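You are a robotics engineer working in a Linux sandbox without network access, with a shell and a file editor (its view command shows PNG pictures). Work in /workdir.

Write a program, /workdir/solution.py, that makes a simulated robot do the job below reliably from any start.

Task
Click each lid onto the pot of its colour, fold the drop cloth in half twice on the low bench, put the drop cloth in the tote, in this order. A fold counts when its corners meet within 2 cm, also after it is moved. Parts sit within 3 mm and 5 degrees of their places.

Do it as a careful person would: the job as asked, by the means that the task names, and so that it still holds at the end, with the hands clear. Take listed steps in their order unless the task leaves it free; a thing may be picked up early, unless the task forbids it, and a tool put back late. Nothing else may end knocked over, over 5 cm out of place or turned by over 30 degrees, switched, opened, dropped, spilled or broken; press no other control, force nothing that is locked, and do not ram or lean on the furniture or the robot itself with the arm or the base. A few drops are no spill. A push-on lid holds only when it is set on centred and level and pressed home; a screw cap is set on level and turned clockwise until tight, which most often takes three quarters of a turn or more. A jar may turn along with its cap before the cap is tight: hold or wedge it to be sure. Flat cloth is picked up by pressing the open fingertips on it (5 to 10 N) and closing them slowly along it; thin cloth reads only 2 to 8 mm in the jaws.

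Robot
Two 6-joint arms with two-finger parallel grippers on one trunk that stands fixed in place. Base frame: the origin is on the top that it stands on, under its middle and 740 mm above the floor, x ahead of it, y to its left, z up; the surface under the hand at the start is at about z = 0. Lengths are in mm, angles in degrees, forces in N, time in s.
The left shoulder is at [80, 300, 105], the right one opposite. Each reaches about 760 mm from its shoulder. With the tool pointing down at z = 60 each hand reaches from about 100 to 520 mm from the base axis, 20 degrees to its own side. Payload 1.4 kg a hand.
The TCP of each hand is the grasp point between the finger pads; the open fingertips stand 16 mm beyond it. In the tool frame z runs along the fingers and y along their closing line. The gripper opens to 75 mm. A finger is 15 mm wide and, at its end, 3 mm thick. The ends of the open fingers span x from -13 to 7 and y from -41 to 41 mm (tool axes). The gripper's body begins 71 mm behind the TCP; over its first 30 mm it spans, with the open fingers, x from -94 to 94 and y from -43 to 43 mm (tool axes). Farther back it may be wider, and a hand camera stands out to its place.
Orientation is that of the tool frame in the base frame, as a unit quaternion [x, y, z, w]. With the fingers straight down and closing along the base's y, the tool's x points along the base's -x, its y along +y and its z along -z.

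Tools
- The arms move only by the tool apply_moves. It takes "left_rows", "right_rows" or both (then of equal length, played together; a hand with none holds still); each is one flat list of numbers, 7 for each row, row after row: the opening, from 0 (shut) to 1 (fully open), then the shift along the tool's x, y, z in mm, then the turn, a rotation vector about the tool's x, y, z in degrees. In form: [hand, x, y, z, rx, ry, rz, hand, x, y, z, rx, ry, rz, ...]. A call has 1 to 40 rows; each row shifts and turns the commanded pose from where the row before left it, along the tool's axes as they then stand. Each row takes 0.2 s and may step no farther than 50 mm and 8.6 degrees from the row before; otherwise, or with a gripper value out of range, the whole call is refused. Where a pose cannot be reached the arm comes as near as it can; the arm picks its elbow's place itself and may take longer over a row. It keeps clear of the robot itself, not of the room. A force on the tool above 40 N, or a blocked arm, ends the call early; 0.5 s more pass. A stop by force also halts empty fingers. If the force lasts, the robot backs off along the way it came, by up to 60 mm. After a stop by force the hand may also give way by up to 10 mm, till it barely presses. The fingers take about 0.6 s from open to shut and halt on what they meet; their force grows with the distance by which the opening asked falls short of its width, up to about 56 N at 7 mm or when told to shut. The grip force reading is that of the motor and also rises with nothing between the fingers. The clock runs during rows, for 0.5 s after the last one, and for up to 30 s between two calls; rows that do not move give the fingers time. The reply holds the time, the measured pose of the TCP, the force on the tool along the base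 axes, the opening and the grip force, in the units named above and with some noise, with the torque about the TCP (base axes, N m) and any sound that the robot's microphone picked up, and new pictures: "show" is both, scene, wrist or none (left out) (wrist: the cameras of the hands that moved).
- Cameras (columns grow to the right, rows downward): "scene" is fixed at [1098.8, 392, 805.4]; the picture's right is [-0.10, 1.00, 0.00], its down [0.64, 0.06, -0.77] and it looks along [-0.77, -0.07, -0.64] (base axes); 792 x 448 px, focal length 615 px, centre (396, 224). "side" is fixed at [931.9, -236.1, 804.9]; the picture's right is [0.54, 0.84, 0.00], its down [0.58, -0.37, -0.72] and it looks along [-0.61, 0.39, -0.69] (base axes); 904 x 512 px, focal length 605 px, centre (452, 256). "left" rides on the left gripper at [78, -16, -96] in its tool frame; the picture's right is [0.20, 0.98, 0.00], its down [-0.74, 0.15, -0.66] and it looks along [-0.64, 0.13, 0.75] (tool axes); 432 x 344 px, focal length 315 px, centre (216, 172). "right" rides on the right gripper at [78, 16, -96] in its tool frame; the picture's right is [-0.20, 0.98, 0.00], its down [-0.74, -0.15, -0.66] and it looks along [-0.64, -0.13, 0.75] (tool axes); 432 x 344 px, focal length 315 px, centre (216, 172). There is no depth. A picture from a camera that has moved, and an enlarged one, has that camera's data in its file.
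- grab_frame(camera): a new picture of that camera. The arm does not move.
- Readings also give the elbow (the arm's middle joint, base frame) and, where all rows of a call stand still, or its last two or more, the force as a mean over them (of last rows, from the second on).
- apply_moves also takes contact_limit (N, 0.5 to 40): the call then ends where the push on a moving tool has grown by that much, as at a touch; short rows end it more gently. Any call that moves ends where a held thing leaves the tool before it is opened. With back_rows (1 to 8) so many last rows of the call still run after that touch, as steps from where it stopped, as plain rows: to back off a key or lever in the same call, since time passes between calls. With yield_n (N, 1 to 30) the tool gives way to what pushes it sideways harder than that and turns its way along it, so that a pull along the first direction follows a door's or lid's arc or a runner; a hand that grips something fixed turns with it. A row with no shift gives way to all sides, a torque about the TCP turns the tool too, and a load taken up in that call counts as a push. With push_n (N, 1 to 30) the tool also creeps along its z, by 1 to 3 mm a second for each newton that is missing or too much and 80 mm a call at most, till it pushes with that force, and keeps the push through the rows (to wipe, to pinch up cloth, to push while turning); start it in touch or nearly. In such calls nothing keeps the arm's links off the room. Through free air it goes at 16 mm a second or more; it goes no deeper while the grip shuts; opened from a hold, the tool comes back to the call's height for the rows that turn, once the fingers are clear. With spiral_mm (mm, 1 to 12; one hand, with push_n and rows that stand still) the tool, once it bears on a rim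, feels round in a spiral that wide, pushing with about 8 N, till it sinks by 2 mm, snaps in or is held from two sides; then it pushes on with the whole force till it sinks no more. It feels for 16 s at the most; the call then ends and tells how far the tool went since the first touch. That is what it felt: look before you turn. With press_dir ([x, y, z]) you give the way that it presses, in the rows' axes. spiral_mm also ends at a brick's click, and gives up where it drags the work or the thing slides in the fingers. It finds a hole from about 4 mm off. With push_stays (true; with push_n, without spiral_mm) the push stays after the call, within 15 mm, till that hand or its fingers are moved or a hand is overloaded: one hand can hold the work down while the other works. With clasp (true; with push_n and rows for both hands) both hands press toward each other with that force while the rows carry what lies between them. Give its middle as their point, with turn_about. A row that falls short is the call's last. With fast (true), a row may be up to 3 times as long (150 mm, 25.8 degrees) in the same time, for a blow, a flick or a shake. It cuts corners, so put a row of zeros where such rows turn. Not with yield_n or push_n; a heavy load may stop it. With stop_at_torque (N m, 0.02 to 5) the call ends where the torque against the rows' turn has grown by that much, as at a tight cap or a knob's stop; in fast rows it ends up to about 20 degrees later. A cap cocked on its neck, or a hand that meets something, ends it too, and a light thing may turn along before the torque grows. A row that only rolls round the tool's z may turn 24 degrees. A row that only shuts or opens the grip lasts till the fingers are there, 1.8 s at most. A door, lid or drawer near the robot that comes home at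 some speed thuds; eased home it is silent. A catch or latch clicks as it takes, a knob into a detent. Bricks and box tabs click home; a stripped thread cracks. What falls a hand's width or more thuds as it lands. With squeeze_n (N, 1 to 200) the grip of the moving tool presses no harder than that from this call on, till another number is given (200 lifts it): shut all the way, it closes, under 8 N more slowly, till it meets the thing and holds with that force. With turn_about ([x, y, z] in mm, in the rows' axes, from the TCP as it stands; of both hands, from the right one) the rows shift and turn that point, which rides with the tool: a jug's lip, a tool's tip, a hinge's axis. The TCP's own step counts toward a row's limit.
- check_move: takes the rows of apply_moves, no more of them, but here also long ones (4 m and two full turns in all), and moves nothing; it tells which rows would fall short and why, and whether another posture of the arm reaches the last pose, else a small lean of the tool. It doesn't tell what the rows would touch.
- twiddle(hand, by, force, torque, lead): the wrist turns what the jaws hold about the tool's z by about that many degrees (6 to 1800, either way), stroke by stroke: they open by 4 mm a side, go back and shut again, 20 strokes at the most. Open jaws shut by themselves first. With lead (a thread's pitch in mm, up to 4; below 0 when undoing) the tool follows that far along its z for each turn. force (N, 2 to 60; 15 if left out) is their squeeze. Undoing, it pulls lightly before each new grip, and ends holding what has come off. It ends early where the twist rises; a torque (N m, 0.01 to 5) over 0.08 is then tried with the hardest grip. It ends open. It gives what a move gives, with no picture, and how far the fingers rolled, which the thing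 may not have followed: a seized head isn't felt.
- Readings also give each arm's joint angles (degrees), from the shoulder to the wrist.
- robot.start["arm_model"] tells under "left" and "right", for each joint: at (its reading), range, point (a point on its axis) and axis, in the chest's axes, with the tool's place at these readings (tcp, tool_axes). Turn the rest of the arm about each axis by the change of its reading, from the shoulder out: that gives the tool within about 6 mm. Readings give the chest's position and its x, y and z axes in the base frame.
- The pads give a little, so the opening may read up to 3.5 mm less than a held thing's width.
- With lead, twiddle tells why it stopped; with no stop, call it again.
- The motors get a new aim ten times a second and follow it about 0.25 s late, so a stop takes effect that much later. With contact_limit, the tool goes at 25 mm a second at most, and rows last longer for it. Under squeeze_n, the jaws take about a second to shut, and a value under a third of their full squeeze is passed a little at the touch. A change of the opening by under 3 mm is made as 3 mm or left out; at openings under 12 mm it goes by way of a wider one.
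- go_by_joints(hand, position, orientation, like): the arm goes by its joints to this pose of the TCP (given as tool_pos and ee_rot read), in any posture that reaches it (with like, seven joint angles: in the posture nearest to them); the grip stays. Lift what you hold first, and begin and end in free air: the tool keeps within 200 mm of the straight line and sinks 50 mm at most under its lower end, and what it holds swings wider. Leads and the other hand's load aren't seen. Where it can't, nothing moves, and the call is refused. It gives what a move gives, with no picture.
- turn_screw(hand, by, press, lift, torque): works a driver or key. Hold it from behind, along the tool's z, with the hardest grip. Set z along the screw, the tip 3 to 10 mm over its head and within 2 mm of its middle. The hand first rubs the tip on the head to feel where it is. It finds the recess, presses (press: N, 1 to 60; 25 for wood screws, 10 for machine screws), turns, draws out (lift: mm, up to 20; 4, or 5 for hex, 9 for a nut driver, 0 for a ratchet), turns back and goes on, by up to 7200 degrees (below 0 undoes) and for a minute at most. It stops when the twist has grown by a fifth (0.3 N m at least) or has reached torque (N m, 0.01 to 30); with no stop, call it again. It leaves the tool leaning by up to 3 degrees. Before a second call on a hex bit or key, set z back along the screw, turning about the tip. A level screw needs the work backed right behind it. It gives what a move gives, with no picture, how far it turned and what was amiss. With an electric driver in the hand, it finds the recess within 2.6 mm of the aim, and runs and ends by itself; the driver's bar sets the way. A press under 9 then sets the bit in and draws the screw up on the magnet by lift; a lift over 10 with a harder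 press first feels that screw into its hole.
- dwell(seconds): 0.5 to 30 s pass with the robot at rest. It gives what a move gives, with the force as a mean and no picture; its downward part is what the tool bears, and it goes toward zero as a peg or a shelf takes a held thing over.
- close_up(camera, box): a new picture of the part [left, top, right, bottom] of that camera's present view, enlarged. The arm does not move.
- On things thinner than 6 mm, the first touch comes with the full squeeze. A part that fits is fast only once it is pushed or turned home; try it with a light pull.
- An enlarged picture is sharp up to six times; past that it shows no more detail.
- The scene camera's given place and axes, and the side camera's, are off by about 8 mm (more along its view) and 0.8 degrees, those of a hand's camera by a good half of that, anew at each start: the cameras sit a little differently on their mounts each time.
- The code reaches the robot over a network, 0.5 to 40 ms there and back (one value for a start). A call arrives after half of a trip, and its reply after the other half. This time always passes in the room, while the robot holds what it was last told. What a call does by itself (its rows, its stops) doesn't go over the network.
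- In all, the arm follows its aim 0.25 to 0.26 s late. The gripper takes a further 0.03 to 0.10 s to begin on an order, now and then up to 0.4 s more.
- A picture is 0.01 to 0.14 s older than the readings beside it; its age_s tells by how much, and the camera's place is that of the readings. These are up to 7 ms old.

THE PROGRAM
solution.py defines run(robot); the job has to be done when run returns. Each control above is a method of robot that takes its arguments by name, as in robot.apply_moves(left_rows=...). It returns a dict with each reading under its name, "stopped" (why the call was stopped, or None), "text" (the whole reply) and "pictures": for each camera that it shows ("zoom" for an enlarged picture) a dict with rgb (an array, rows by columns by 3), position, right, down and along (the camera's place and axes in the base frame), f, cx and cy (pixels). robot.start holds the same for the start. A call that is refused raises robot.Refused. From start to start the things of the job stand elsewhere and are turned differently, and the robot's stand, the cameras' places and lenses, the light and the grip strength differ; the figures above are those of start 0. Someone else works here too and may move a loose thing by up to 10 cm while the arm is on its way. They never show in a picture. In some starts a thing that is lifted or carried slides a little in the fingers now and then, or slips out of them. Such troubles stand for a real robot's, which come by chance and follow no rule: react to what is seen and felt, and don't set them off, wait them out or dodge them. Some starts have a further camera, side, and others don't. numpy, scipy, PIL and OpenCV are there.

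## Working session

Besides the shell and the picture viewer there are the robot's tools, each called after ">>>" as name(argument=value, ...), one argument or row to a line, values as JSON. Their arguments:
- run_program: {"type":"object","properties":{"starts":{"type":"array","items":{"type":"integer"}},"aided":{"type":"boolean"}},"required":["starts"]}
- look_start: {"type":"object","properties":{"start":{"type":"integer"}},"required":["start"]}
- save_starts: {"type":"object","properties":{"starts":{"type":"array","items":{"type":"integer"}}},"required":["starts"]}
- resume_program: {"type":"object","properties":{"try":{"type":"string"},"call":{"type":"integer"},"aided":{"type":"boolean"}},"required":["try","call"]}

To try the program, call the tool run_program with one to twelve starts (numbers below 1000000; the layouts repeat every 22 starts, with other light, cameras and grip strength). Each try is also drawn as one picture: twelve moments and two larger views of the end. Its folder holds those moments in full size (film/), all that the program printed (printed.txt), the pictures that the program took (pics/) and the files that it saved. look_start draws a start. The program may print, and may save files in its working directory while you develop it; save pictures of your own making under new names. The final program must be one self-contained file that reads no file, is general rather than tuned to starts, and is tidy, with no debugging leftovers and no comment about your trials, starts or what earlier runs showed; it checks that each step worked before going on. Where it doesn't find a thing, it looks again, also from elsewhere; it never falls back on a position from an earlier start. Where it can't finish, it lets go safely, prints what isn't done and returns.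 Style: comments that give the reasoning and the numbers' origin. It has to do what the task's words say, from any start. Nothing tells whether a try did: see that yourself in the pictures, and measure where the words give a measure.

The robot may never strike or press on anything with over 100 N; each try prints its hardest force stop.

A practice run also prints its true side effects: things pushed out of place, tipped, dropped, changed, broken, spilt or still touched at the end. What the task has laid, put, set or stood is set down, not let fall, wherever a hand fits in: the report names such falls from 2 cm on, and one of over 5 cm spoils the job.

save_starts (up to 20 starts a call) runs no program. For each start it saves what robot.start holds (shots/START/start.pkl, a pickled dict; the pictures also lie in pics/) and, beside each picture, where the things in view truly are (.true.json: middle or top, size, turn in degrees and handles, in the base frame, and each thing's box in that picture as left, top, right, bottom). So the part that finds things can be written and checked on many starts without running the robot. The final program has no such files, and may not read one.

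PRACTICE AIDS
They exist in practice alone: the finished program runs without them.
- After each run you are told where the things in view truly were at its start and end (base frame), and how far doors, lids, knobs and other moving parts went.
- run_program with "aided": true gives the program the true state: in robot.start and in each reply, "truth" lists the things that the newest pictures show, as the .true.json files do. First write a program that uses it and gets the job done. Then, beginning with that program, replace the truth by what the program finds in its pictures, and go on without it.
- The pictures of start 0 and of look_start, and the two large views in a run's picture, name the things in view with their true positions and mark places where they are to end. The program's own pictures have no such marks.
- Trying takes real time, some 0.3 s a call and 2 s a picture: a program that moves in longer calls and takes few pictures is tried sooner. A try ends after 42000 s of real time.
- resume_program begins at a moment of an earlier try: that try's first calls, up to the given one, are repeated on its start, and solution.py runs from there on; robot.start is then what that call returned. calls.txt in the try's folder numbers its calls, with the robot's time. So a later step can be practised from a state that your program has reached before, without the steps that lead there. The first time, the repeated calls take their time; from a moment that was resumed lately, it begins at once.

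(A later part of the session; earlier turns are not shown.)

```bash
cd /workdir; cat src/f_hands.py
```

```text
# ----------------------------------------------------------------------------
# Handling cloth: where the fingertips go matters, the hand's attitude less
# ----------------------------------------------------------------------------

PRESS = 7.0  # N with which the fingertips bear on cloth to pinch it


def posture(arm, tip, wish, seed, rounds=4):
    """Joint angles near the seed that bring the fingertips there, with the tool's axes as
    near to the wish as the joints' ranges let them be."""
    q = seed.copy()
    low, high = arm.ends(9 * DEG)
    high[2] = 45 * DEG  # bent further, the elbow brings the hand too near the arm's foot
    for _ in range(rounds):
        points, axes, tool = arm.chain(q)
        at = points[6] + tool @ TIP
        excess = np.clip(q, low, high) - q
        # Weights in mm per radian: attitude, joint ends, size of the step.
        slopes = np.vstack([np.cross(axes, at - points[:6]).T, 8 * axes.T,
                            np.diag(40.0 * (excess != 0)), 6 * np.eye(6)])
        misfit = np.r_[tip - at, 8 * to_rotvec(wish @ tool.T), 40 * excess, np.zeros(6)]
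        step = np.linalg.lstsq(slopes, misfit, rcond=None)[0]
        q += step / max(1, np.abs(step).max() / (4 * DEG))
    return q


def through(stops, count):
    """So many points on each leg of the way through these stops."""
    return np.vstack([np.linspace(a, b, count + 1)[1:] for a, b in zip(stops, stops[1:])])


def blend(start, end, shares):
    """Tool axes so far on the way from start to end."""
    return start @ from_rotvec(to_rotvec(start.swapaxes(-1, -2) @ end) * np.clip(shares, 0, 1)[:, None])


def yaw_of(tool):
    """The yaw of tool_axes."""
    return heading(tool[..., 1]) - np.pi / 2


class Layer:
    """Cloth that lies anywhere on the bench up to this height."""

    def __init__(self, height):
        self.height = height

    def distance(self, points):
        return points[..., 2] - self.height


class Drape:
    """Cloth that hangs from a hand."""

    def __init__(self, tip):
        self.tip = tip

    def distance(self, points):
        return post_distance(points, self.tip, 45, self.tip[2] - 20)


class Hands(LidFitter):
    stowed = False  # whether the cloth lies in the tote

    @property
    def floor(self):
        """The way up from the bench to what the cloth lies on."""
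        return Tote.FLOOR * self.stowed * UP

    # -- planning -------------------------------------------------------------

    def from_front(self, points):
        """How far these places lie from the bench's front edge, 230 mm beyond the board's middle."""
        return self.board_pose[0][0] + 230 - points[..., 0]

    def from_tote(self, points):
        return box_distance(points, self.tote.place, heading(self.tote.axes[:, 0]), np.r_[Tote.HALF, 999])

    def room(self, points, overhang=0.0):
        """How far these places lie from all that stands on the bench, and from its front edge."""
        if self.stowed:
            return -self.from_tote(points) - Tote.WALL
        # What stands on the board keeps 15 mm from its edge.
        above, points = points[..., 2] > 25, at_height(points, 0)
        gaps = [self.from_board(points) + 15 * above,
                self.from_tote(points), self.from_front(points) + overhang, points[..., 0] + 60,
                norm(points) - 60]
        gaps += [box_distance(points, at_height(arm.base, 0), 0, [45, 105, 999])
                 for arm in self.arms]
        gaps += [norm(points - at_height(lid.place, 0)) - Lid.RADIUS for lid in self.lids.values()]
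        return np.min(gaps, 0)

    def room_for_fingers(self, places, tools, opening):
        return np.minimum(*(self.room(places + side * (opening / 2 + 4) * tools[..., 1])
                            for side in (-1, 1)))

    @staticmethod
    def bulge(arm, tools, way, opening):
        """How far the hand stands out beyond its fingertips in this direction."""
        spheres = arm.hand_bulk(opening)
        return ((unit(way)[..., None, :] @ tools)[..., 0, :] @ (spheres[:, :3] - TIP).T
                + spheres[:, 3]).max(-1)

    def strain_aloft(self, arm, tips):
        """The cost of holding the fingertips at these places (N, 3) in the air."""
        leans = np.arange(0, 121, 12)
        tools = tool_axes(heading(tips - arm.base)[:, None] + 0 * leans, leans * DEG)
        q = arm.for_tip(tips[:, None], tools)
        cost = shortfall(arm.room_in_joints(q) / DEG, 20, 8) / 2 + leans / 60
        q = q[np.arange(len(q)), cost.argmin(1)]
        return (cost.min(1) + shortfall(self.clearance(arm, q, 0), 45, 15) / 10
                + shortfall(norm((tips - arm.base)[:, :2]), 270, 205) / 20
                + np.where(tips[:, 2] < 95, shortfall(self.from_tote(tips), 60, 25) / 8, 0))

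    def strain_at_bench(self, arm, places, yaws, spread=30, both_ways=False, opening=50,
                        fence=None, alone=False):
        """For each place the cost and the tool axes of the easiest way to touch it, facing
        within so many degrees of its yaw (or, both ways, of the opposite one). A fence is the
        way from there to where the other hand will be."""
        places, yaws = np.atleast_2d(places), np.atleast_1d(yaws)
        single = len(places) == 1
        off, back, lean = grid(np.arange(-spread, spread + 1, 5 if single else 15),
                               np.arange(1 + both_ways), np.arange(-20, 46, 5 if single else 10))
        tools = tool_axes(yaws[:, None] + (off + 180 * back) * DEG, lean * DEG + 0 * yaws[:, None])
        q = np.array([arm.for_tip(places[:, None] + up * UP, tools) for up in (0, 45)])
        cost = shortfall(arm.room_in_joints(q).min(0) / DEG, 14, 4)
        cost += np.abs(lean - 8) / 8 + np.abs(off) / 5 + 4 * back
        cost += shortfall(self.room_for_fingers(places[:, None], tools, opening), 25, 10) / 3
        if fence is not None:
            fence = np.atleast_2d(fence)[:, None]
            cost += shortfall(norm(fence) / 2 - self.bulge(arm, tools, fence, opening), 32, 20) / 2
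        rows, best = np.arange(len(places))[:, None], np.argsort(cost)[:, :150 if single else 5]
        q, cost = q[:, rows, best], cost[rows, best]
        cost += shortfall(self.clearance(arm, q[0], opening, touch=30), 25, 4) / 3
        if single and not alone:
            cost += shortfall(self.gap_between(arm, q).min(0), 35, 8) / 3
        return cost.min(1), tools[rows[:, 0], best[rows[:, 0], cost.argmin(1)]]

    def plan_touch(self, arm, place, yaw, **options):
        cost, tools = self.strain_at_bench(arm, place, yaw, **options)
        if np.isinf(cost[0]):
            raise Trouble(f"the cloth lies out of the {arm.name} hand's reach")
        return tools[0]

    # -- moving ---------------------------------------------------------------

    def tip_path(self, arm, tips, wish):
        """A joint path along these fingertip places. The attitude goes over to a new wish,
        and as the hand rises to fingers that point outward, which reach highest."""
        # The wrist cannot hold the hand up right in front of its own foot.
        out = (tips - arm.base) * [1, 1, 0]
        tips = tips + unit(out) * np.maximum(np.minimum(215, 120 + tips[:, 2] / 2) - norm(out), 0)[:, None]
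        lows = pose_line((UP, arm.wish), (UP, wish), len(tips) + 1)[1][1:]
        # Rolled so, the jaws lie flat in the plane of the hanging cloth.
        roll = -70 * DEG * np.sin(arm.hold.yaw) if arm.hold else 0.0
        highs = tool_axes(heading(tips - arm.base), 70 * DEG + 0 * tips[:, 2]) @ turn(2, roll)
        axes = blend(lows, highs, (tips[:, 2] - 130) / 380)
        path = [arm.q]
        for tip, wanted in zip(tips, blend(arm.pose[1], axes, np.arange(1, len(tips) + 1) / 20)):
            path.append(posture(arm, tip, wanted, path[-1]))
        place, tool = arm.forward(np.array(path[1:]))
        if norm(place + tool @ TIP - tips).max() > 40:
            raise Trouble(f"the {arm.name} arm cannot reach")

    def paths_for(self, ways, wishes):
        return {arm: self.tip_path(arm, through([arm.tip, *stops], max(4, 48 // len(stops))),
                                   (wishes or {}).get(arm, arm.wish)) for arm, stops in ways.items()}

    def carry(self, ways, wishes=None, speed=150.0, rest=0, ease=(2, 3)):
        """Moves these arms' fingertips together through their stops."""
        for _ in range(2):
            paths = self.paths_for(ways, wishes)
            note('carry', {a.name: ways[a][-1] for a in ways}, 'gap', [int(self.gap_between(a, paths[a], paths.get(self.other(a))).min()) for a in paths][0], 'clear', [int(self.clearance(a, paths[a], touch=60).min()) for a in paths])
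            for arm, wish in (wishes or {}).items():
                arm.wish = wish
            if self.follow(paths, speed, rest, ease):
                return
            # Where cloth gives in the jaws, the robot takes it for lost.
            if "left the tool" not in self.stop or any(arm.opening < 0.4 for arm in ways):
                break
        raise Trouble(f"the cloth was not carried through: {self.stop}")

    def look_at(self, arm, target, yaw, cloth, distance=270):
        """A picture of a place from about that far, as steep as can be, facing about this way;
        None if the camera cannot get there."""
        off, lean, far = grid(np.arange(-90, 91, 15), np.arange(-25, 46, 10),
                              np.arange(220, 461, 40))
        tools, mount = tool_axes(yaw + off * DEG, lean * DEG), self.mounts[arm]
        sight = tools @ (mount.ray(mount.size * [0.5, 0.28]) @ mount.tool)
        q = arm.inverse(target - far[:, None] * sight - tools @ mount.mount[0], tools)
        cost = np.abs(off) / 12 + np.abs(far - distance) / 30 + 12 * (1 + sight[:, 2])
        cost += shortfall(arm.room_in_joints(q) / DEG, 12, 4)
        # Pots and tote, 62 mm high, should not stand in the line of sight.
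        cost += shortfall(self.room(target + 62 * sight / sight[:, 2:]), 45, -np.inf) / 6

        def go():
            free = np.flatnonzero(self.is_free(arm, q, 20))
            for k in free[np.argsort(cost[free])][:8]:
                path = self.route(arm, q[k])
                if path is not None and self.follow({arm: path}, 260):
                    return self.hand_shot(arm)
            return None

        return self.among(cloth, go)

    def press_on(self, arm, place, tool):
        """From just above: presses the fingertips on the cloth. False if one stands on a thing."""
        self.straight(arm, place + 7 * UP - tool @ TIP, tool, speed=50, rest=1)
        self.settle(arm, place + 6 * UP, 3, 3)
        self.dip(arm, arm.tip[2] - place[2])
        self.bear(arm, -PRESS * UP)
        arm.wish = tool
        note('pressed', arm.tip - place, self.reply[arm.name + '_force'], 'level', np.arcsin(arm.pose[1][2, 1]) / DEG)
        # The joints' friction adds up to 7 N to what the press reads.
        if self.reply[arm.name + "_force"][2] > PRESS + 11:
            self.bear(arm, 0 * UP, 2)
            return False
        return True

    def sweep_finger(self, arm, sweep):
        """Narrows the jaws while the hand moves along, so that one fingertip stays where it is
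        and the other goes about this way. The jaws follow only steps of over 3 mm."""
        place, tool = arm.pose
        line = at_height(tool[:, 1], 0) * np.sign(tool[:, 1] @ sweep)
        steps = norm(sweep) * np.r_[np.linspace(0, 1, int(norm(sweep) / 3.4) + 1)[1:], 1, 1]
        aims = self.aims_for(arm, arm.inverse(place + np.outer(steps, line) / 2, tool))
        self.send({arm: aims}, {arm: (arm.opening - steps) / JAW})

    def shut_on_cloth(self, arm, sweep):
        """Gives the width at which the jaws have halted."""
        if sweep.any():
            self.sweep_finger(arm, sweep)
        # Under squeeze_n the jaws shut slowly, and then keep squeezing as the cloth gives.
        # Rows that stand quite still would each wait for the fingers.
        stir = np.outer(np.arange(8) % 2, np.eye(6)[5]) * 0.3 * DEG
        if not self.send({arm: arm.aim + stir}, {arm: np.zeros(8)}, squeeze_n=50):
            self.bear(arm, -PRESS * UP)
        for _ in range(2):
            if arm.squeeze < 42 and arm.opening > 0.3:
                self.send({arm: arm.aim + stir[:4]}, squeeze_n=50)
        self.bear(arm, 0 * UP, 2)
        note('shut', arm.tip, arm.opening, arm.squeeze)
        return arm.opening
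```

```bash
cd /workdir; cat src/g_chart.py
```

```text
# ----------------------------------------------------------------------------
# Seeing the cloth on the bench
# ----------------------------------------------------------------------------

HEM = 9.0  # a dark stitch line runs this far inside each edge


class Corner:
    """A corner of the cloth's outline; inward is the heading of its bisector. So much of each
    edge as blunt tells is missing next to the apex, where the tip is tucked under."""

    def __init__(self, place, inward, blunt=0.0):
        self.place, self.inward, self.blunt = at_height(place, 1.0), inward, blunt
        self.angle = 90 * DEG
        self.straight = 0.0  # the share of the worse edge that lies on a line
        self.hems = np.zeros(2)  # how dark the stitch lines are, right and left
        # In a stack, the ways from the apex to the top layer's corner and to those of the lower half.
        self.top, self.under = None, np.zeros((1, 3))

    def edge(self, side):
        """The way along the right (-1) or left (1) edge, and the way out over it."""
        way = self.inward + side * self.angle / 2
        return along(way), along(way + side * np.pi / 2)

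    @property
    def edges(self):
        return np.array([self.edge(side)[0] for side in (-1, 1)])

    @property
    def known(self):
        return self.under if self.top is None else np.vstack([self.under, self.top])

    @property
    def gap(self):
        """How far the top layer's corner lies from the farthest of the others, or from the apex."""
        return np.inf if self.top is None else max(norm(self.top), norm(self.under - self.top).max())

    @property
    def square(self):
        return abs(self.angle - 90 * DEG) < 14 * DEG and self.straight > 0.6

    @property
    def hemmed(self):
        """Only a true corner that lies about flat shows the stitch line along both edges."""
        return self.hems.min() > 0.013

    @property
    def flat(self):
        return self.hemmed and 55 < self.angle / DEG < 117 and self.straight > 0.25

    @property
    def likely(self):
        """Worth a closer look; from afar the stitches are faint."""
        return self.flat or self.square and (self.hems.min() > 0.005 or self.hems.max() > 0.02)

    def __repr__(self):
        return '%s(%s in %.0f angle %.0f straight %.2f hems %s)' % ('Blunt' if self.blunt else 'Corner', self.place[:2], self.inward / DEG, self.angle / DEG, self.straight, self.hems * 100)


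class Chart:
    """A square of the bench as seen from above, drawn from one picture."""

    def __init__(self, shot, centre, half, room, step=1.0, z=1.0, on_blue=False):
        self.shot, self.step = shot, step
        count = len(np.arange(-half, half + 1, step))
        self.places = square_round(centre, half, step, z).reshape(count, count, 3)
        # Things up to the pots' and the tote's height may stand in the line of sight.
        way = shot.place - self.places
        self.seen = shot.sees(self.places)
        for up in (0, 30, 62):
            self.seen &= room(self.places + way * up / way[..., 2:]) > 4
        blur = max(0.6, 0.5 * step / shot.mm_per_pixel(centre))
        rgb = cv2.GaussianBlur(shot.rgb.astype(np.float32), (0, 0), blur)
        red, self.light, blue = (np.log(shot.sample(rgb[..., c], self.places) + 6) for c in range(3))
        # Cloth that faces up is about 0.25 paler than the wood. The weight of red is the one
        # at which the warm sun and its shadows cancel.
        self.pale = blue - 0.75 * red
        self.pale -= self.level_of_wood()
        if on_blue:
            self.pale = 0.25 * (1 - shot.sample(shot.scores["blue"], self.places))
        self.cloth = np.clip((self.pale - 0.05) / 0.12, 0, 1) * self.seen
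        self.bare = self.seen  # where an outline on the bench can be told

    def level_of_wood(self):
        """A plane through the commonest low values; sheen and lens shade tilt it."""
        if self.seen.sum() < 200:
            return 0.0
        offsets = (self.places - self.places.mean((0, 1)))[..., :2] / 100
        terms = np.dstack([offsets, np.ones(self.seen.shape)])
        level = np.percentile(self.pale[self.seen], 30)
        for _ in range(5):
            wood = self.seen & (np.abs(self.pale - level) < 0.08)
            a = terms[wood]
            level = terms @ np.linalg.solve(a.T @ a + np.diag([0.03, 0.03, 1e-6]) * (len(a) + 1),
                                            a.T @ self.pale[wood])
        return level

    def hide(self, place, way):
        """Leaves out the outline of cloth that hangs from this place and runs this way."""
        passing = self.places + (self.shot.place - self.places) * place[2] / self.shot.place[2]
        self.bare = self.seen & ((passing - place) @ way < 0)
        self.cloth *= self.bare

    def at(self, image, points):
        index = (np.asarray(points) - self.places[0, 0]) / self.step
        return map_coordinates(image, [index[..., 0], index[..., 1]], float, order=1)

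    def corner_fits(self, places, headings, lengths):
        """How well right angles at these places, facing these ways, part cloth from wood. An
        edge counts as far as both its sides are in view; 12 mm of it give a fit of 0.7."""
        fits = []
        for way in headings:
            sides = []
            for side in (-1, 1):
                ahead, out = Corner(UP, way).edge(side)
                edge = places[:, None] + lengths[:, None] * ahead
                inner, outer = edge - 3.5 * out, edge + 4 * out
                seen = self.at(self.bare, inner) * self.at(self.bare, outer)
                steps = (self.at(self.cloth, inner) - self.at(self.cloth, outer)) * seen
                beyond = places[:, None] + np.arange(-9, 4, 4)[:, None] * ahead + 4 * out
                sides.append(steps.sum(1) / (seen.sum(1) + 1.2) - 0.3 * self.at(self.cloth, beyond).mean(1))
            fits.append(np.minimum(*sides))
        return np.array(fits)

    def stack(self, expected, reach):
        """The outline's corner where several layers lie on each other, or None."""
        places = square_round(expected.place, reach, max(1.5, reach / 35), 1.0)
        headings = expected.inward + np.arange(-21, 22, 3) * DEG
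        fits = self.corner_fits(places, headings, np.arange(7, 56, 4))
        way, k = np.nonzero(fits > fits.max() - 0.06)
        close = norm(places[k] - places[fits.max(0).argmax()]) < 12
        corner = Corner(places[k[close]].mean(0), headings[way[close]].mean())
        corner.hems = np.array([self.stitches(corner, side) for side in (-1, 1)])
        corner.under = expected.under
        note('stack', fits.max(), corner, 'expected', expected.place)
        return corner if fits.max() > 0.5 else None

    def top_corner(self, outline):
        """The way from a stack's apex to its top layer's corner, or None if that is turned over
        or far off. Of all the dark lines there, its two stitch lines are the innermost."""
        steps = np.arange(0, 95, 0.5)
        right, left = outline.edges
        apart = max(2.0, 2.2 * self.shot.mm_per_pixel(outline.place))
        fits = []
        for ahead, across in ((right, left), (left, right)):
            points = outline.place + steps[:, None, None] * ahead + steps[:, None] * across
            middle, *sides = (self.at(self.light, points + k * apart * across) for k in (0, -1, 1))
            dark = np.clip((np.minimum(*sides) - middle) / 0.03 - 0.3, 0, 1) * self.at(self.bare, points)
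            # How well a wavy line runs on from each place, over the next 20 mm or so.
            fit = np.zeros_like(dark)
            for k in range(len(steps) - 2, -1, -1):
                fit[k] = 0.975 * maximum_filter1d(fit[k + 1], 1 + k % 2 * 2) + 0.025 * dark[k]
            fits.append(fit)
        fit = np.minimum(fits[0], fits[1].T)
        peaks = (fit >= cv2.dilate(fit, np.ones((13, 13)))) & (fit > 0.46)
        note('top fit', fit.max(), fit[peaks] * 100)
        if not peaks.any():
            return None
        return (steps[max(np.argwhere(peaks), key=sum)] - HEM) @ [right, left]

    def best_fits(self, apexes, headings, blunt):
        """The four best corners with their apex in this mask."""
        every = max(1, round((2 + blunt / 20) / self.step))
        places = self.places[::every, ::every][apexes[::every, ::every]]
        fits = self.corner_fits(places, headings, blunt + np.arange(7, 40, 4))
        found = []
        while fits.size and fits.max() > 0.45 and len(found) < 4:
            way, k = np.unravel_index(fits.argmax(), fits.shape)
            found.append(self.refine(Corner(places[k], headings[way], blunt)))
            fits[:, norm(places - places[k]) < 22] = 0
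        return found

    def corners(self, near, reach, inward, spread):
        """The corners within reach of a place that face about this way, the best first."""
        cloth = (self.cloth > 0.5).astype(np.uint8)
        rim = cv2.morphologyEx(cloth, cv2.MORPH_GRADIENT, np.ones((5, 5), np.uint8)) > 0
        outside = np.minimum(cv2.distanceTransform(1 - cloth, cv2.DIST_L2, 3), 99) * self.step
        within = self.seen & (norm((self.places - near)[..., :2]) < reach)
        headings = inward + np.arange(-spread, spread + DEG, 8 * DEG)
        found = self.best_fits(within & rim, headings, 0)
        for corner in self.best_fits(within & (outside > 4) & (outside < 24), headings, 22):
            corner.place += (self.at(outside, corner.place[None]) - 3) * along(corner.inward)
            if corner.flat and corner.square and all(norm(corner.place - other.place) > 25
                                                     for other in found if other.flat):
                found.append(corner)
        return sorted(found, key=lambda c: (c.flat, c.square), reverse=True)

    def refine(self, corner):
        """Lays the corner's two edges on the steepest steps from cloth to wood."""
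        lengths = corner.blunt + np.arange(5, 46, 1.5)
        for reach in (6, 3):
            steps = np.arange(-reach - 2, reach + 2.1, 0.5)
            lines, shares = [], []
            for side in (-1, 1):
                ahead, out = corner.edge(side)
                points = corner.place + lengths[:, None, None] * ahead + steps[:, None] * out
                pale = self.at(self.pale, points)
                drop = pale[:, :-6] - pale[:, 6:]
                found = steps[3:-3][drop.argmax(1)]
                seen = self.at(self.seen, points).min(1) > 0.9
                sharp = seen & (drop.max(1) > 0.06)
                weights, line = sharp.astype(float), np.zeros(2)
                terms = np.c_[np.ones(len(lengths)), lengths / 25]
                for _ in range(4):
                    weighted = terms.T * weights
                    line = np.linalg.solve(weighted @ terms + 0.02 * np.eye(2), weighted @ found)
                    weights = sharp / (1 + (found - terms @ line) ** 2)
                shares.append((weights > 0.35).sum() / max(seen.sum(), 14))
                lines.append((corner.place + line[0] * out, unit(ahead + line[1] / 25 * out)))
            (a, right), (b, left) = lines
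            shift = np.linalg.solve(np.c_[right[:2], -left[:2]], (b - a)[:2])[0]
            corner.place, corner.inward = a + shift * right, heading(right + left)
            corner.angle, corner.straight = np.arccos(right @ left), min(shares)
        corner.hems = np.array([self.stitches(corner, side) for side in (-1, 1)])
        return corner

    def stitches(self, corner, side):
        """How much darker than its two sides the best wavy line just inside an edge is."""
        ahead, out = corner.edge(side)
        points = (corner.place + (0.7 * corner.blunt + np.arange(13, 47, 1.5))[:, None, None] * ahead
                  - (HEM + np.arange(-5, 6.1, 0.5))[:, None] * out)
        apart = max(2.0, 2.2 * self.shot.mm_per_pixel(corner.place)) * out
        middle, *sides = (self.at(self.light, points + k * apart) for k in (0, -1, 1))
        seen = self.at(self.seen, points).min(1) > 0.9
        # Clipped, so that a short, dark crease does not pass for a line.
        sums = np.zeros(points.shape[1])
        for darkness in np.clip(np.minimum(*sides) - middle, -0.02, 0.03)[seen]:
            sums = darkness + maximum_filter1d(sums, 3)
        return sums.max() / max(seen.sum(), 12)

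    def disc(self, radius):
        return cv2.getStructuringElement(cv2.MORPH_ELLIPSE, (2 * round(radius / self.step) + 1,) * 2)

    def silhouette(self):
        """Where crumpled cloth hides the wood, and where that can be told. Its shaded sides
        are not pale, but sharp edges enclose them. The wood's grain runs along y."""
        smooth = cv2.GaussianBlur(self.pale, (0, 0), 1.5 / self.step)
        slope_x, slope_y = np.gradient(smooth, self.step)
        slope = np.hypot(0.5 * slope_x, slope_y)
        sure = cv2.erode(self.seen.astype(np.uint8), self.disc(5)) > 0
        grain = np.median(slope[sure]) if sure.any() else 0
        mask = sure & ((slope > max(0.012, 5 * grain)) | (smooth > 0.13))
        mask = cv2.morphologyEx(mask.astype(np.uint8), cv2.MORPH_CLOSE, self.disc(6))
        mask = cv2.erode(binary_fill_holes(mask).astype(np.uint8), self.disc(2))
        return cv2.morphologyEx(mask, cv2.MORPH_OPEN, self.disc(4)), sure


def cloth_places(charts):
    """The largest patch that most of these charts show as cloth. What stands high above the
    bench falls on other places in each view, and is voted out."""
    masks, sure = np.array([chart.silhouette() for chart in charts]).swapaxes(0, 1)
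    cloth = (masks & sure).sum(0) > 0.6 * sure.sum(0)
    labels = cv2.connectedComponents(cv2.dilate(cloth.astype(np.uint8), charts[0].disc(8)))[1]
    largest = np.bincount(labels[cloth], minlength=1).argmax()
    return charts[0].places[cloth & (labels == largest)]
```

```bash
cd /workdir/dev; cat ks.py; python3 ks.py 112 "(scooped|stow|stowed|end) F" 4 | tail -3; sh n.sh ../runs/112_start19 355 420 220 2>&1 | cut -c1-240 | head -60
```

```text
"""ks.py RUN regex cols [width]: kept shots whose 'name tag H|F' matches; fixed ones cropped round the cloth"""
from kept import *
import re
cols=int(sys.argv[3]);W=int(sys.argv[4]) if len(sys.argv)>4 else 1700//cols
ims=[]
for s in shots(sys.argv[1]):
    t='%s %s %s'%(s.name,s.tag,'H' if s.hand else 'F')
    if not re.search(sys.argv[2],t): continue
    im=s.rgb
    if not s.hand and s.corners is not None:
        P=np.vstack([s.corners,[s.middle],2*np.array(s.middle)-s.corners]);u=s.pixel(P);c=(u.min(0)+u.max(0))/2;h=max(np.ptp(u[:,0])/2,np.ptp(u[:,1])/2/.8)+90/s.mm_per_pixel(P.mean(0));k=W/2/h
        im=cv2.warpAffine(im,np.array([[k,0,W/2-k*c[0]],[0,k,W*.4-k*c[1]]]),(W,int(W*.8)),flags=cv2.INTER_CUBIC)
    else: im=cv2.resize(im,(W,int(W*im.shape[0]/im.shape[1])),interpolation=cv2.INTER_AREA)[:int(W*.8)].copy()
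    ims.append(label(im,t[4:-2]))
print(len(ims));sheet(ims,cols,'/workdir/view/a.png')
10
359: tote 1.00 [397.7 556.1 -0.1]
362: packet 25.41 1 [374.4 101.9] 66.74 expected [366.4 89.2] 57.74
362: room 3.38 3.38 [0 0 0]
373: # shut left tip [21. -2.5 1.6] o 4.10 {}
375: ## L2 L3 L4 [[11,-18,2],[8,-13,4],[1,-4,7]] MAX 22 top 27.00 outline [[114,-201,15],[0,0,0],[-149,-77,14],[0,-264,3]]
375: entry 60 way [[448.0,-9.0,15.0],[498.0,-6.0,28.0],[545.0,10.0,28.0],[587.0,36.0,28.0],[622.0,73.0,28.0],[647.0,116.0,28.0],[661.0,164.0,28.0],[662.0,214.0,28.0],[652.0,263.0,28.0],[629.0,308.0,28.0],[597.0,346.0,28.
379: ## L2 L3 L4 [[11,16,-8],[24,18,-8],[36,19,-8]] MAX 42 top 128.00 outline [[-84,-45,36],[0,-191,113],[57,-175,75],[37,22,9]]
381: tote 1.00 [397.7 555.6]
384: ## L2 L3 L4 [[30,17,-11],[48,8,-3],[57,9,7]] MAX 58 top 45.00 outline [[-93,-28,-11],[-44,-217,14],[0,-232,0],[57,9,7]]
386: rim 99 []
393: tote 1.00 [397.6 556.3 -0.2]
395: ## L2 L3 L4 [[28,19,-10],[47,10,-2],[57,11,7]] MAX 58 top 48.00 outline [[-92,-32,-10],[-44,-220,16],[0,-243,12],[57,11,7]]
399: # measured [7.8 5.7] left tip [ 3.1 16.7 84.9] o 74.70 {0: [1,5,4],1: [9,23,12],2: [7,33,21],3: [20,-23,14]}
419: ! 998.60 stopped in row 9 (left hand): the held thing left the tool; the commanded pose is now the measured one ['stopped in row 9 (left hand): the held thing left the tool; the commanded pose is now the measured on
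```

View /workdir/view/a.png

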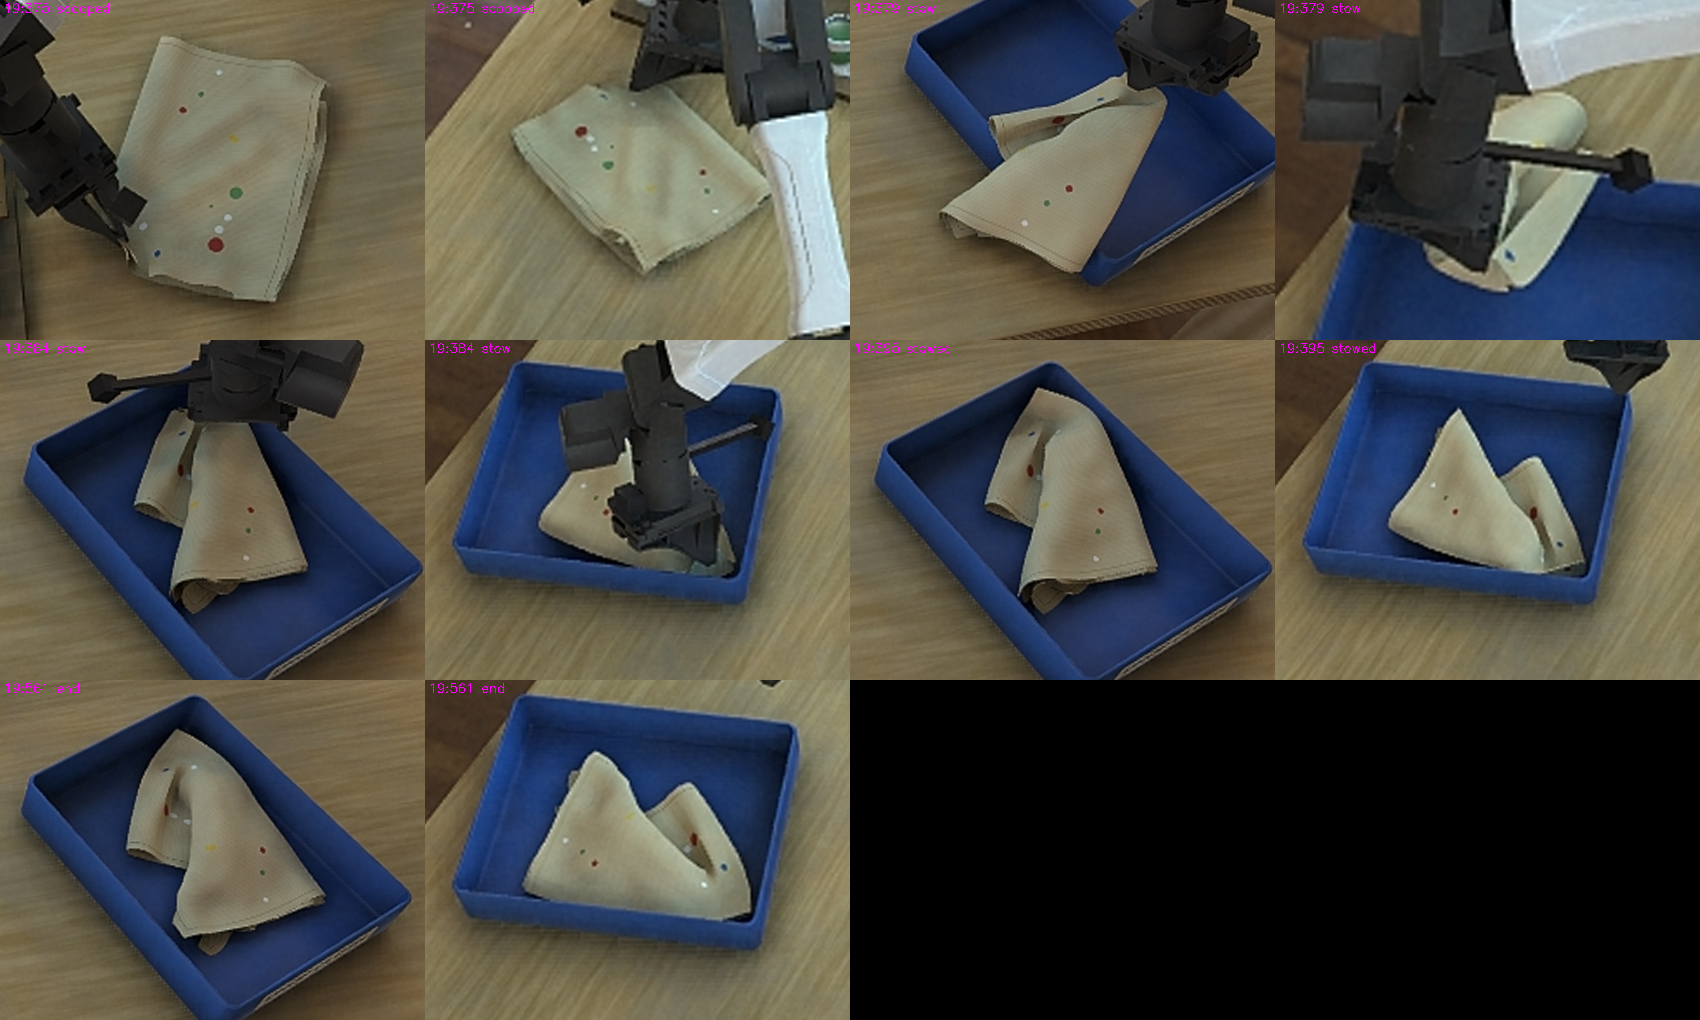

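```bash
cd /workdir; sed -n 1,260p src/h_spread.py
```

```text
# ----------------------------------------------------------------------------
# Spreading the crumpled cloth: getting the two corners of a short edge in hand
# ----------------------------------------------------------------------------

LENGTH, WIDTH = 500.0, 350.0  # the cloth's sides
LAYER = 2.7  # what a layer of it adds to a loose stack
LONG, SHORT = LENGTH - 20, WIDTH - 20  # what is left of them between two pinches
DIAGONAL = np.hypot(LONG, SHORT)
# A hanging corner tucks itself under unless it is dragged from its first touch: the hands go
# 1.6 times as far ahead as they sink. These are the ends of their way: ahead of where the corner
# comes to lie, and up from where it just touches the bench.
FLAP_WAY = ((-100, 32), (125, -108))
GENTLY = (3, 6)  # easing out over a whole swing of the cloth leaves it hanging still
ALOFT = 540.0  # held this high, a long edge hangs clear of the pots
# How a hand may face where only the hold matters.
ANY_SCOOP, ANY_NIP = {"spread": 45, "both_ways": True}, {"spread": 25, "both_ways": True}


@dataclass
class Pinch:
    """A way to pinch a corner. The middle of the open fingertips comes down at inset along its
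    bisector; let go, the corner comes to lie at held from them. Before the jaws shut, the outer
    fingertip alone may sweep inward. The fingertips' true tilt and place are a little off, so
    each try adds to tilt and inset."""

    inset: float
    opening: float
    held: float
    layers: int = 1
    yaw: float = 0.0
    tilt: float = 0.0
    shift: object = 0.0
    sweep: float = 0.0
    tries: tuple = ((0, 0), (2, 4), (-1, -2), (2, 8))

    def place(self, corner):
        return corner.place + self.inset * along(corner.inward) + self.shift

    def tilted(self, tool, corner):
        return from_rotvec(np.cross(along(corner.inward), UP) * self.tilt) @ tool

    def variants(self):
        for tilt, deeper in self.tries:
            yield replace(self, tilt=self.tilt + tilt * DEG, inset=self.inset + deeper,
                          held=self.held + deeper / 2)


# The fingertips stand on the bench to both sides of an end. That gets all that lies there, but
# can crush a corner for good.
SCOOP = Pinch(20, 57, 20)


def nip(layers, side, shift=0.0):
    """One fingertip stands on the cloth, about 32 mm in and higher by its thickness; the other
    bears on the bench beyond the corner. Such a corner drops flat again."""
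    return Pinch(10.7 + 0.8 * layers, 41, 16 + 3 * layers, layers, side * 90 * DEG,
                 2 * layers ** 0.8 * DEG, shift)


def skim(side, stack, tilt=-3 * DEG):
    """A nip of a stack's top alone. The outer fingertip floats, 2 mm lower at each try, so that
    the first thing it meets is the top layer's corner. The inner one stands still."""
    top = 10 * along(stack.inward) if stack.top is None else stack.top
    return Pinch(9, 41, 23, 1, side * 90 * DEG, tilt, top + 2 * UP, 30,
                 ((0, 0), (2.5, 1), (5, 3), (7, 5), (9, 2)))


class Hold:
    """How a hand has pinched a corner, relative to the corner's bisector. A pinch cannot turn
    over, so only one of the corner's edges can run to the other hand without a twist. The hold
    is fit if that one is known to be the short edge."""

    def __init__(self, arm, corner, pinch, time):
        self.neat, self.fit, self.time = corner.flat, False, time
        self.inset = np.array([pinch.held, (arm.tip - pinch.place(corner)) @ along(corner.inward + np.pi / 2), 0])
        self.yaw = wrap(yaw_of(arm.pose[1]) - corner.inward)
        self.tilt, self.setbacks = pinch.tilt, 0


class Frames:
    """Places on the bench with a way ahead; across runs from the far arm's side to the near
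    arm's. Indexing picks some of them."""

    def __init__(self, origin, yaw, side):
        self.origin, self.yaw, self.side = origin, yaw, side

    def __getitem__(self, index):
        return Frames(self.origin[index], self.yaw[index], self.side)

    def __call__(self, ahead, across=0.0, up=0.0):
        ahead, across, up = (np.asarray(length)[..., None] for length in (ahead, across, up))
        return (self.origin + ahead * along(self.yaw)
                + across * self.side * along(self.yaw + np.pi / 2) + up * UP)

    def measure(self, place):
        """How far ahead and across a place lies."""
        return ((place - self.origin) @ turn(2, self.yaw))[:2] * [1, self.side]


def cheapest(frames, rough, finer, finest):
    """The frame with the least sum of three costs. Each thins out the field for the next,
    dearer one; the last takes it a thousand at a time."""
    total = rough(frames)
    frames, total = frames[np.isfinite(total)], total[np.isfinite(total)]
    total = total + finer(frames)
    order, least, best = np.argsort(total), np.inf, None
    for first in range(0, len(order), 1000):
        part = order[first:first + 1000]
        if total[part[0]] + 4 >= least:
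            break
        costs = total[part] + finest(frames[part])
        if costs.min() < least:
            least, best = costs.min(), frames[part[costs.argmin()]]
    if not best:
        raise Trouble("the arms find no room for the cloth")
    note('frame', best.origin, best.yaw / DEG, 'cost', least)
    return best


def outermost(places, way):
    """The tip of a patch of cloth in this direction, taken as a corner."""
    tip = places[(places @ way).argmax()]
    near = places[norm(places - tip) < 35]
    return Corner(tip, heading(unit(near.mean(0) - tip) - 0.4 * way))


class Spreader(Hands):
    # The cloth is worked on between board and tote. The arm next to that place is called the
    # near one; the far one only just gets there.
    @cached_property
    def middle(self):
        return at_height((self.board + self.tote.place) / 2, 0)

    @cached_property
    def near(self):
        return min(self.arms, key=lambda arm: norm(arm.base - self.middle))

    @property
    def far(self):
        return self.other(self.near)

    @property
    def stower(self):
        return min(self.arms, key=lambda arm: norm(arm.base - self.tote.place))

    def look_for_tote(self):
        """Looks where the tote was seen, or else over the whole bench."""
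        for anew in (not self.tote, True):
            around = densest(self.fixed_shots(), ("blue",), 90) if anew else self.tote.place
            self.among([Layer(100)], lambda: self.park(square_round(around, 150, 100, 30)))
            if self.find_tote(around):
                return
        raise Trouble("the tote is not in sight")

    def frames(self, yaws, step=20.0):
        x, y, yaw = grid(np.arange(130, 620, step), self.middle[1] + np.arange(-400, 401, step),
                         yaws * DEG)
        return Frames(np.c_[x, y, 0 * x], yaw, self.near.side)

    def chart(self, shot, centre, half=150, step=1.25, z=1.0):
        keep(self, shot)
        return Chart(shot, at_height(centre, 0), half, self.room, step, z + self.floor[2], self.stowed)

    def drapes(self, height):
        return [Layer(height)] + [Drape(arm.tip) for arm in self.arms if arm.hold]

    # -- taking hold and letting go -------------------------------------------

    def approach(self, arm, corner, pinch, **options):
        """Brings the open fingers over a corner. Gives their attitude and the close view."""
        place = pinch.place(corner)
        tool = self.plan_touch(arm, place, corner.inward + pinch.yaw, opening=pinch.opening, **options)
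        self.set_jaws({arm: pinch.opening}, 2)
        hover = place + 42 * tool[:, 2] / tool[2, 2]  # back along the fingers, the corner stays in view
        self.among(self.drapes(35), lambda: self.travel(arm, arm.for_tip(hover, tool)))
        return tool, self.chart(self.hand_shot(arm), corner.place, 80, 0.75, 1 if pinch.layers == 1 else 4)

    def close_on(self, arm, corner, pinch, tool):
        note('pinch', arm.name, corner, 'yaw', yaw_of(tool) / DEG, 'lean', np.arccos(-tool[2, 2]) / DEG)
        place, tool = pinch.place(corner) + self.floor, pinch.tilted(tool, corner)
        # Empty jaws read 0, a single layer about 1.5 mm.
        if (self.room_for_fingers(place, tool, arm.opening) > 8 and self.press_on(arm, place, tool)
                and self.shut_on_cloth(arm, pinch.sweep * along(corner.inward)) >= 0.6 * pinch.layers):
            arm.hold = Hold(arm, corner, pinch, self.reply["clock"])
            see(self, 'shut', arm, corner)
        else:
            self.let_go([arm])
        return arm.hold is not None

    def take_end(self, arm, end):
        """Pinches an end of the cloth, whatever its shape; after a miss, farther in."""
        if end.flat and self.try_corner(arm, end):
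            return
        for deeper in (0, 25):
            tool, chart = self.approach(arm, end, SCOOP, **ANY_SCOOP)
            seen = self.find_end(chart, end.place, end.inward, 30)
            if seen and (seen.flat or not end.flat):
                end = seen
            if deeper:
                end = Corner(end.place + deeper * along(end.inward), end.inward)
            if self.close_on(arm, end, SCOOP, tool):
                return
        raise Trouble("the fingers missed the cloth")

    def try_corner(self, arm, corner):
        """Nips a corner if it looks right from close by too. Gives it, or None."""
        pinch = nip(1, self.near.side * (1 if arm is self.near else -1))
        for _ in range(2):
            try:
                tool, chart = self.approach(arm, corner, pinch, **ANY_NIP)
            except Trouble as trouble:
                note('no approach', corner, trouble)
                return None
            corners = chart.corners(corner.place, 30, corner.inward, 32 * DEG)
            note('close', corners)
            close = next((c for c in corners if c.flat or c.square and corner.flat), None)
            close = close or corner.flat and chart.stack(corner, 25)
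            if not close:
                return None
            corner = close
            if self.close_on(arm, corner, pinch, tool):
                arm.hold.neat = True
                return corner
        return None

    def take_corner(self, arm, places, wanted=None):
        """Looks at these places in turn, and pinches the first flat corner that is wanted, or
        else another."""
        def candidates():
            others = []
            for place in places:
                self.set_jaws({arm: JAW})
                shot = self.look_at(arm, place, heading(place - arm.base), self.drapes(70), 300)
                corners = self.chart(shot, place, 180).corners(place, 160, 0, np.pi) if shot else []
                note('corners', arm.name, place, corners)
                for corner in corners:
                    if corner.likely and (not wanted or wanted(corner)):
                        yield corner
                    elif corner.likely:
                        others.append(corner)
            yield from sorted(others, key=lambda corner: not corner.flat)

        tried = []
        for corner in candidates():
            if all(norm(corner.place - old.place) > 25 or corner.flat > old.flat for old in tried):
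                tried.append(corner)
                taken = self.try_corner(arm, corner)
                if taken:
                    return taken
        return None

    def let_go(self, arms, height=110):
        self.set_jaws({arm: 45 for arm in arms})
        for arm in arms:
            arm.hold, arm.dropped = None, arm.tip
        self.carry({arm: [arm.tip + 15 * UP, at_height(arm.tip, max(arm.tip[2] + 20, height))]
                    for arm in arms}, speed=120)
```

```bash
cd /workdir; ls runs | tr '\n' ' ' | cut -c1-6000 | tail -c 2500; echo; grep -l "stowed\|^[0-9]*: rim" runs/*/notes.txt | tr '\n' ' '; cat dev/st.py
```

```text
t14 029_start0 030_start0 031_start0 032_start0 033_start0 034_start0 035_start1 035_start11 035_start15 035_start16 035_start17 035_start18 035_start20 035_start26 035_start31 035_start33 035_start4 035_start5 036_start0 036_start1 036_start15 036_start17 036_start19 036_start26 036_start33 036_start5 037_start19 038_start0 038_start1 038_start15 038_start17 038_start19 038_start26 038_start33 038_start5 039_start0 039_start1 039_start15 039_start17 039_start19 039_start26 039_start33 039_start5 040_start0 040_start1 040_start15 040_start17 040_start19 040_start26 040_start33 040_start5 041_start0 041_start1 041_start15 041_start17 041_start19 041_start26 041_start33 041_start5 042_start0 042_start1 042_start13 042_start14 042_start15 042_start17 042_start19 042_start2 042_start26 042_start33 042_start5 042_start9 043_start0 043_start1 043_start13 043_start14 043_start15 043_start19 043_start2 043_start26 043_start5 043_start9 044_start0 044_start1 044_start13 044_start19 044_start2 044_start4 044_start6 044_start7 045_start4 046_start4 047_start4 048_start4 049_start4 050_start4 051_start4 052_start4 053_start4 054_start4 055_start4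 056_start4 057_start4 058_start4 059_start4 060_start4 061_start4 062_start4 063_start4 064_start4 065_start4 066_start4 067_start4 068_start4 069_start4 070_start4 071_start4 072_start4 073_start4 074_start4 075_start4 076_start4 077_start4 078_start4 079_start0 079_start16 079_start17 079_start2 079_start20 079_start8 080_start16 080_start4 080_start8 081_start4 082_start4 083_start4 084_start0 084_start1 084_start10 084_start12 084_start13 084_start14 084_start19 084_start3 084_start6 084_start7 085_start0 085_start1 085_start10 085_start12 085_start13 085_start14 085_start15 085_start19 085_start3 085_start5 085_start6 085_start7 086_start19 087_start19 088_start19 089_start19 090_start19 091_start19 092_start19 093_start19 094_start19 095_start19 096_start19 097_start19 098_start19 099_start19 100_start19 101_start0 101_start1 101_start14 101_start15 101_start16 101_start17 101_start20 101_start21 101_start3 101_start6 101_start8 101_start9 102_start0 103_start0 103_start1 103_start14 103_start15 103_start16 103_start17 103_start20 103_start21 103_start3 103_start6 103_start8 103_start9 104_start0 104_start17 104_start20 104_start21 104_start24 104_start27 104_start29 104_start32 104_start34 104_start40 104_start8 104_start9 105_start19 106_start19 107_start19 108_start19 109_start19 110_start19 111_start19 112_start19 

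runs/055_start4/notes.txt runs/056_start4/notes.txt runs/063_start4/notes.txt runs/072_start4/notes.txt runs/073_start4/notes.txt runs/080_start16/notes.txt runs/085_start1/notes.txt runs/085_start12/notes.txt runs/085_start13/notes.txt runs/085_start14/notes.txt runs/085_start15/notes.txt runs/085_start19/notes.txt runs/085_start3/notes.txt runs/085_start5/notes.txt runs/085_start7/notes.txt runs/089_start19/notes.txt runs/096_start19/notes.txt runs/097_start19/notes.txt runs/098_start19/notes.txt runs/099_start19/notes.txt runs/100_start19/notes.txt runs/103_start6/notes.txt runs/104_start27/notes.txt runs/104_start40/notes.txt runs/108_start19/notes.txt runs/112_start19/notes.txt """st.py RUN..: stow ways, predicted and true trailing in the tote's frame"""
import sys,re,glob,ast
from pl import *
from lib import *
import lib
for pat in sys.argv[1:]:
  for f in sorted(glob.glob('/workdir/runs/%s*/notes.txt'%pat)):
    run=f.split('/')[-2];L=open(f).read().split('\n')
    for i,l in enumerate(L):
        if ': way ' not in l: continue
        m=state(run,lib.Stower,'twice');T=m.tote_frame(m.near.side)
        stops=np.array(ast.literal_eval(l.split('way ')[1]))
        cs=[np.array(ast.literal_eval(re.search(r'\[\[.*?\]\]',x)[0])) for x in L[i-3:i+60] if re.search('## (scooped|stow|stowed) t',x)]
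        if len(cs)<3: continue
        tail=stops[0]+HITCH*unit(at_height(cs[0].mean(0)-stops[0],0))
        S=np.vstack([stops,[T(*s) for s in WAY_ROUND]]);t=trail(stops[0],tail,S)
        ang=lambda a,b:np.degrees(np.arctan2(*(T.measure(b)-T.measure(a))[::-1]))
        print(run,'way',[T.measure(s).round().astype(int).tolist() for s in stops[::3]],'pred %.0f %.0f true %.0f %.0f'%(ang(t[-4],S[-4]),ang(t[-1],S[-1]),ang(cs[1].mean(0),S[-4]),ang(cs[2].mean(0),S[-1])),'V',T.measure(cs[-1].mean(0)).round(),'z',cs[1][:,2].min(),cs[-1][:,2].max(),'MAX',[int(norm(c[:,None]-c).max()) for c in cs],'front',int(m.from_front(stops).min()))
```

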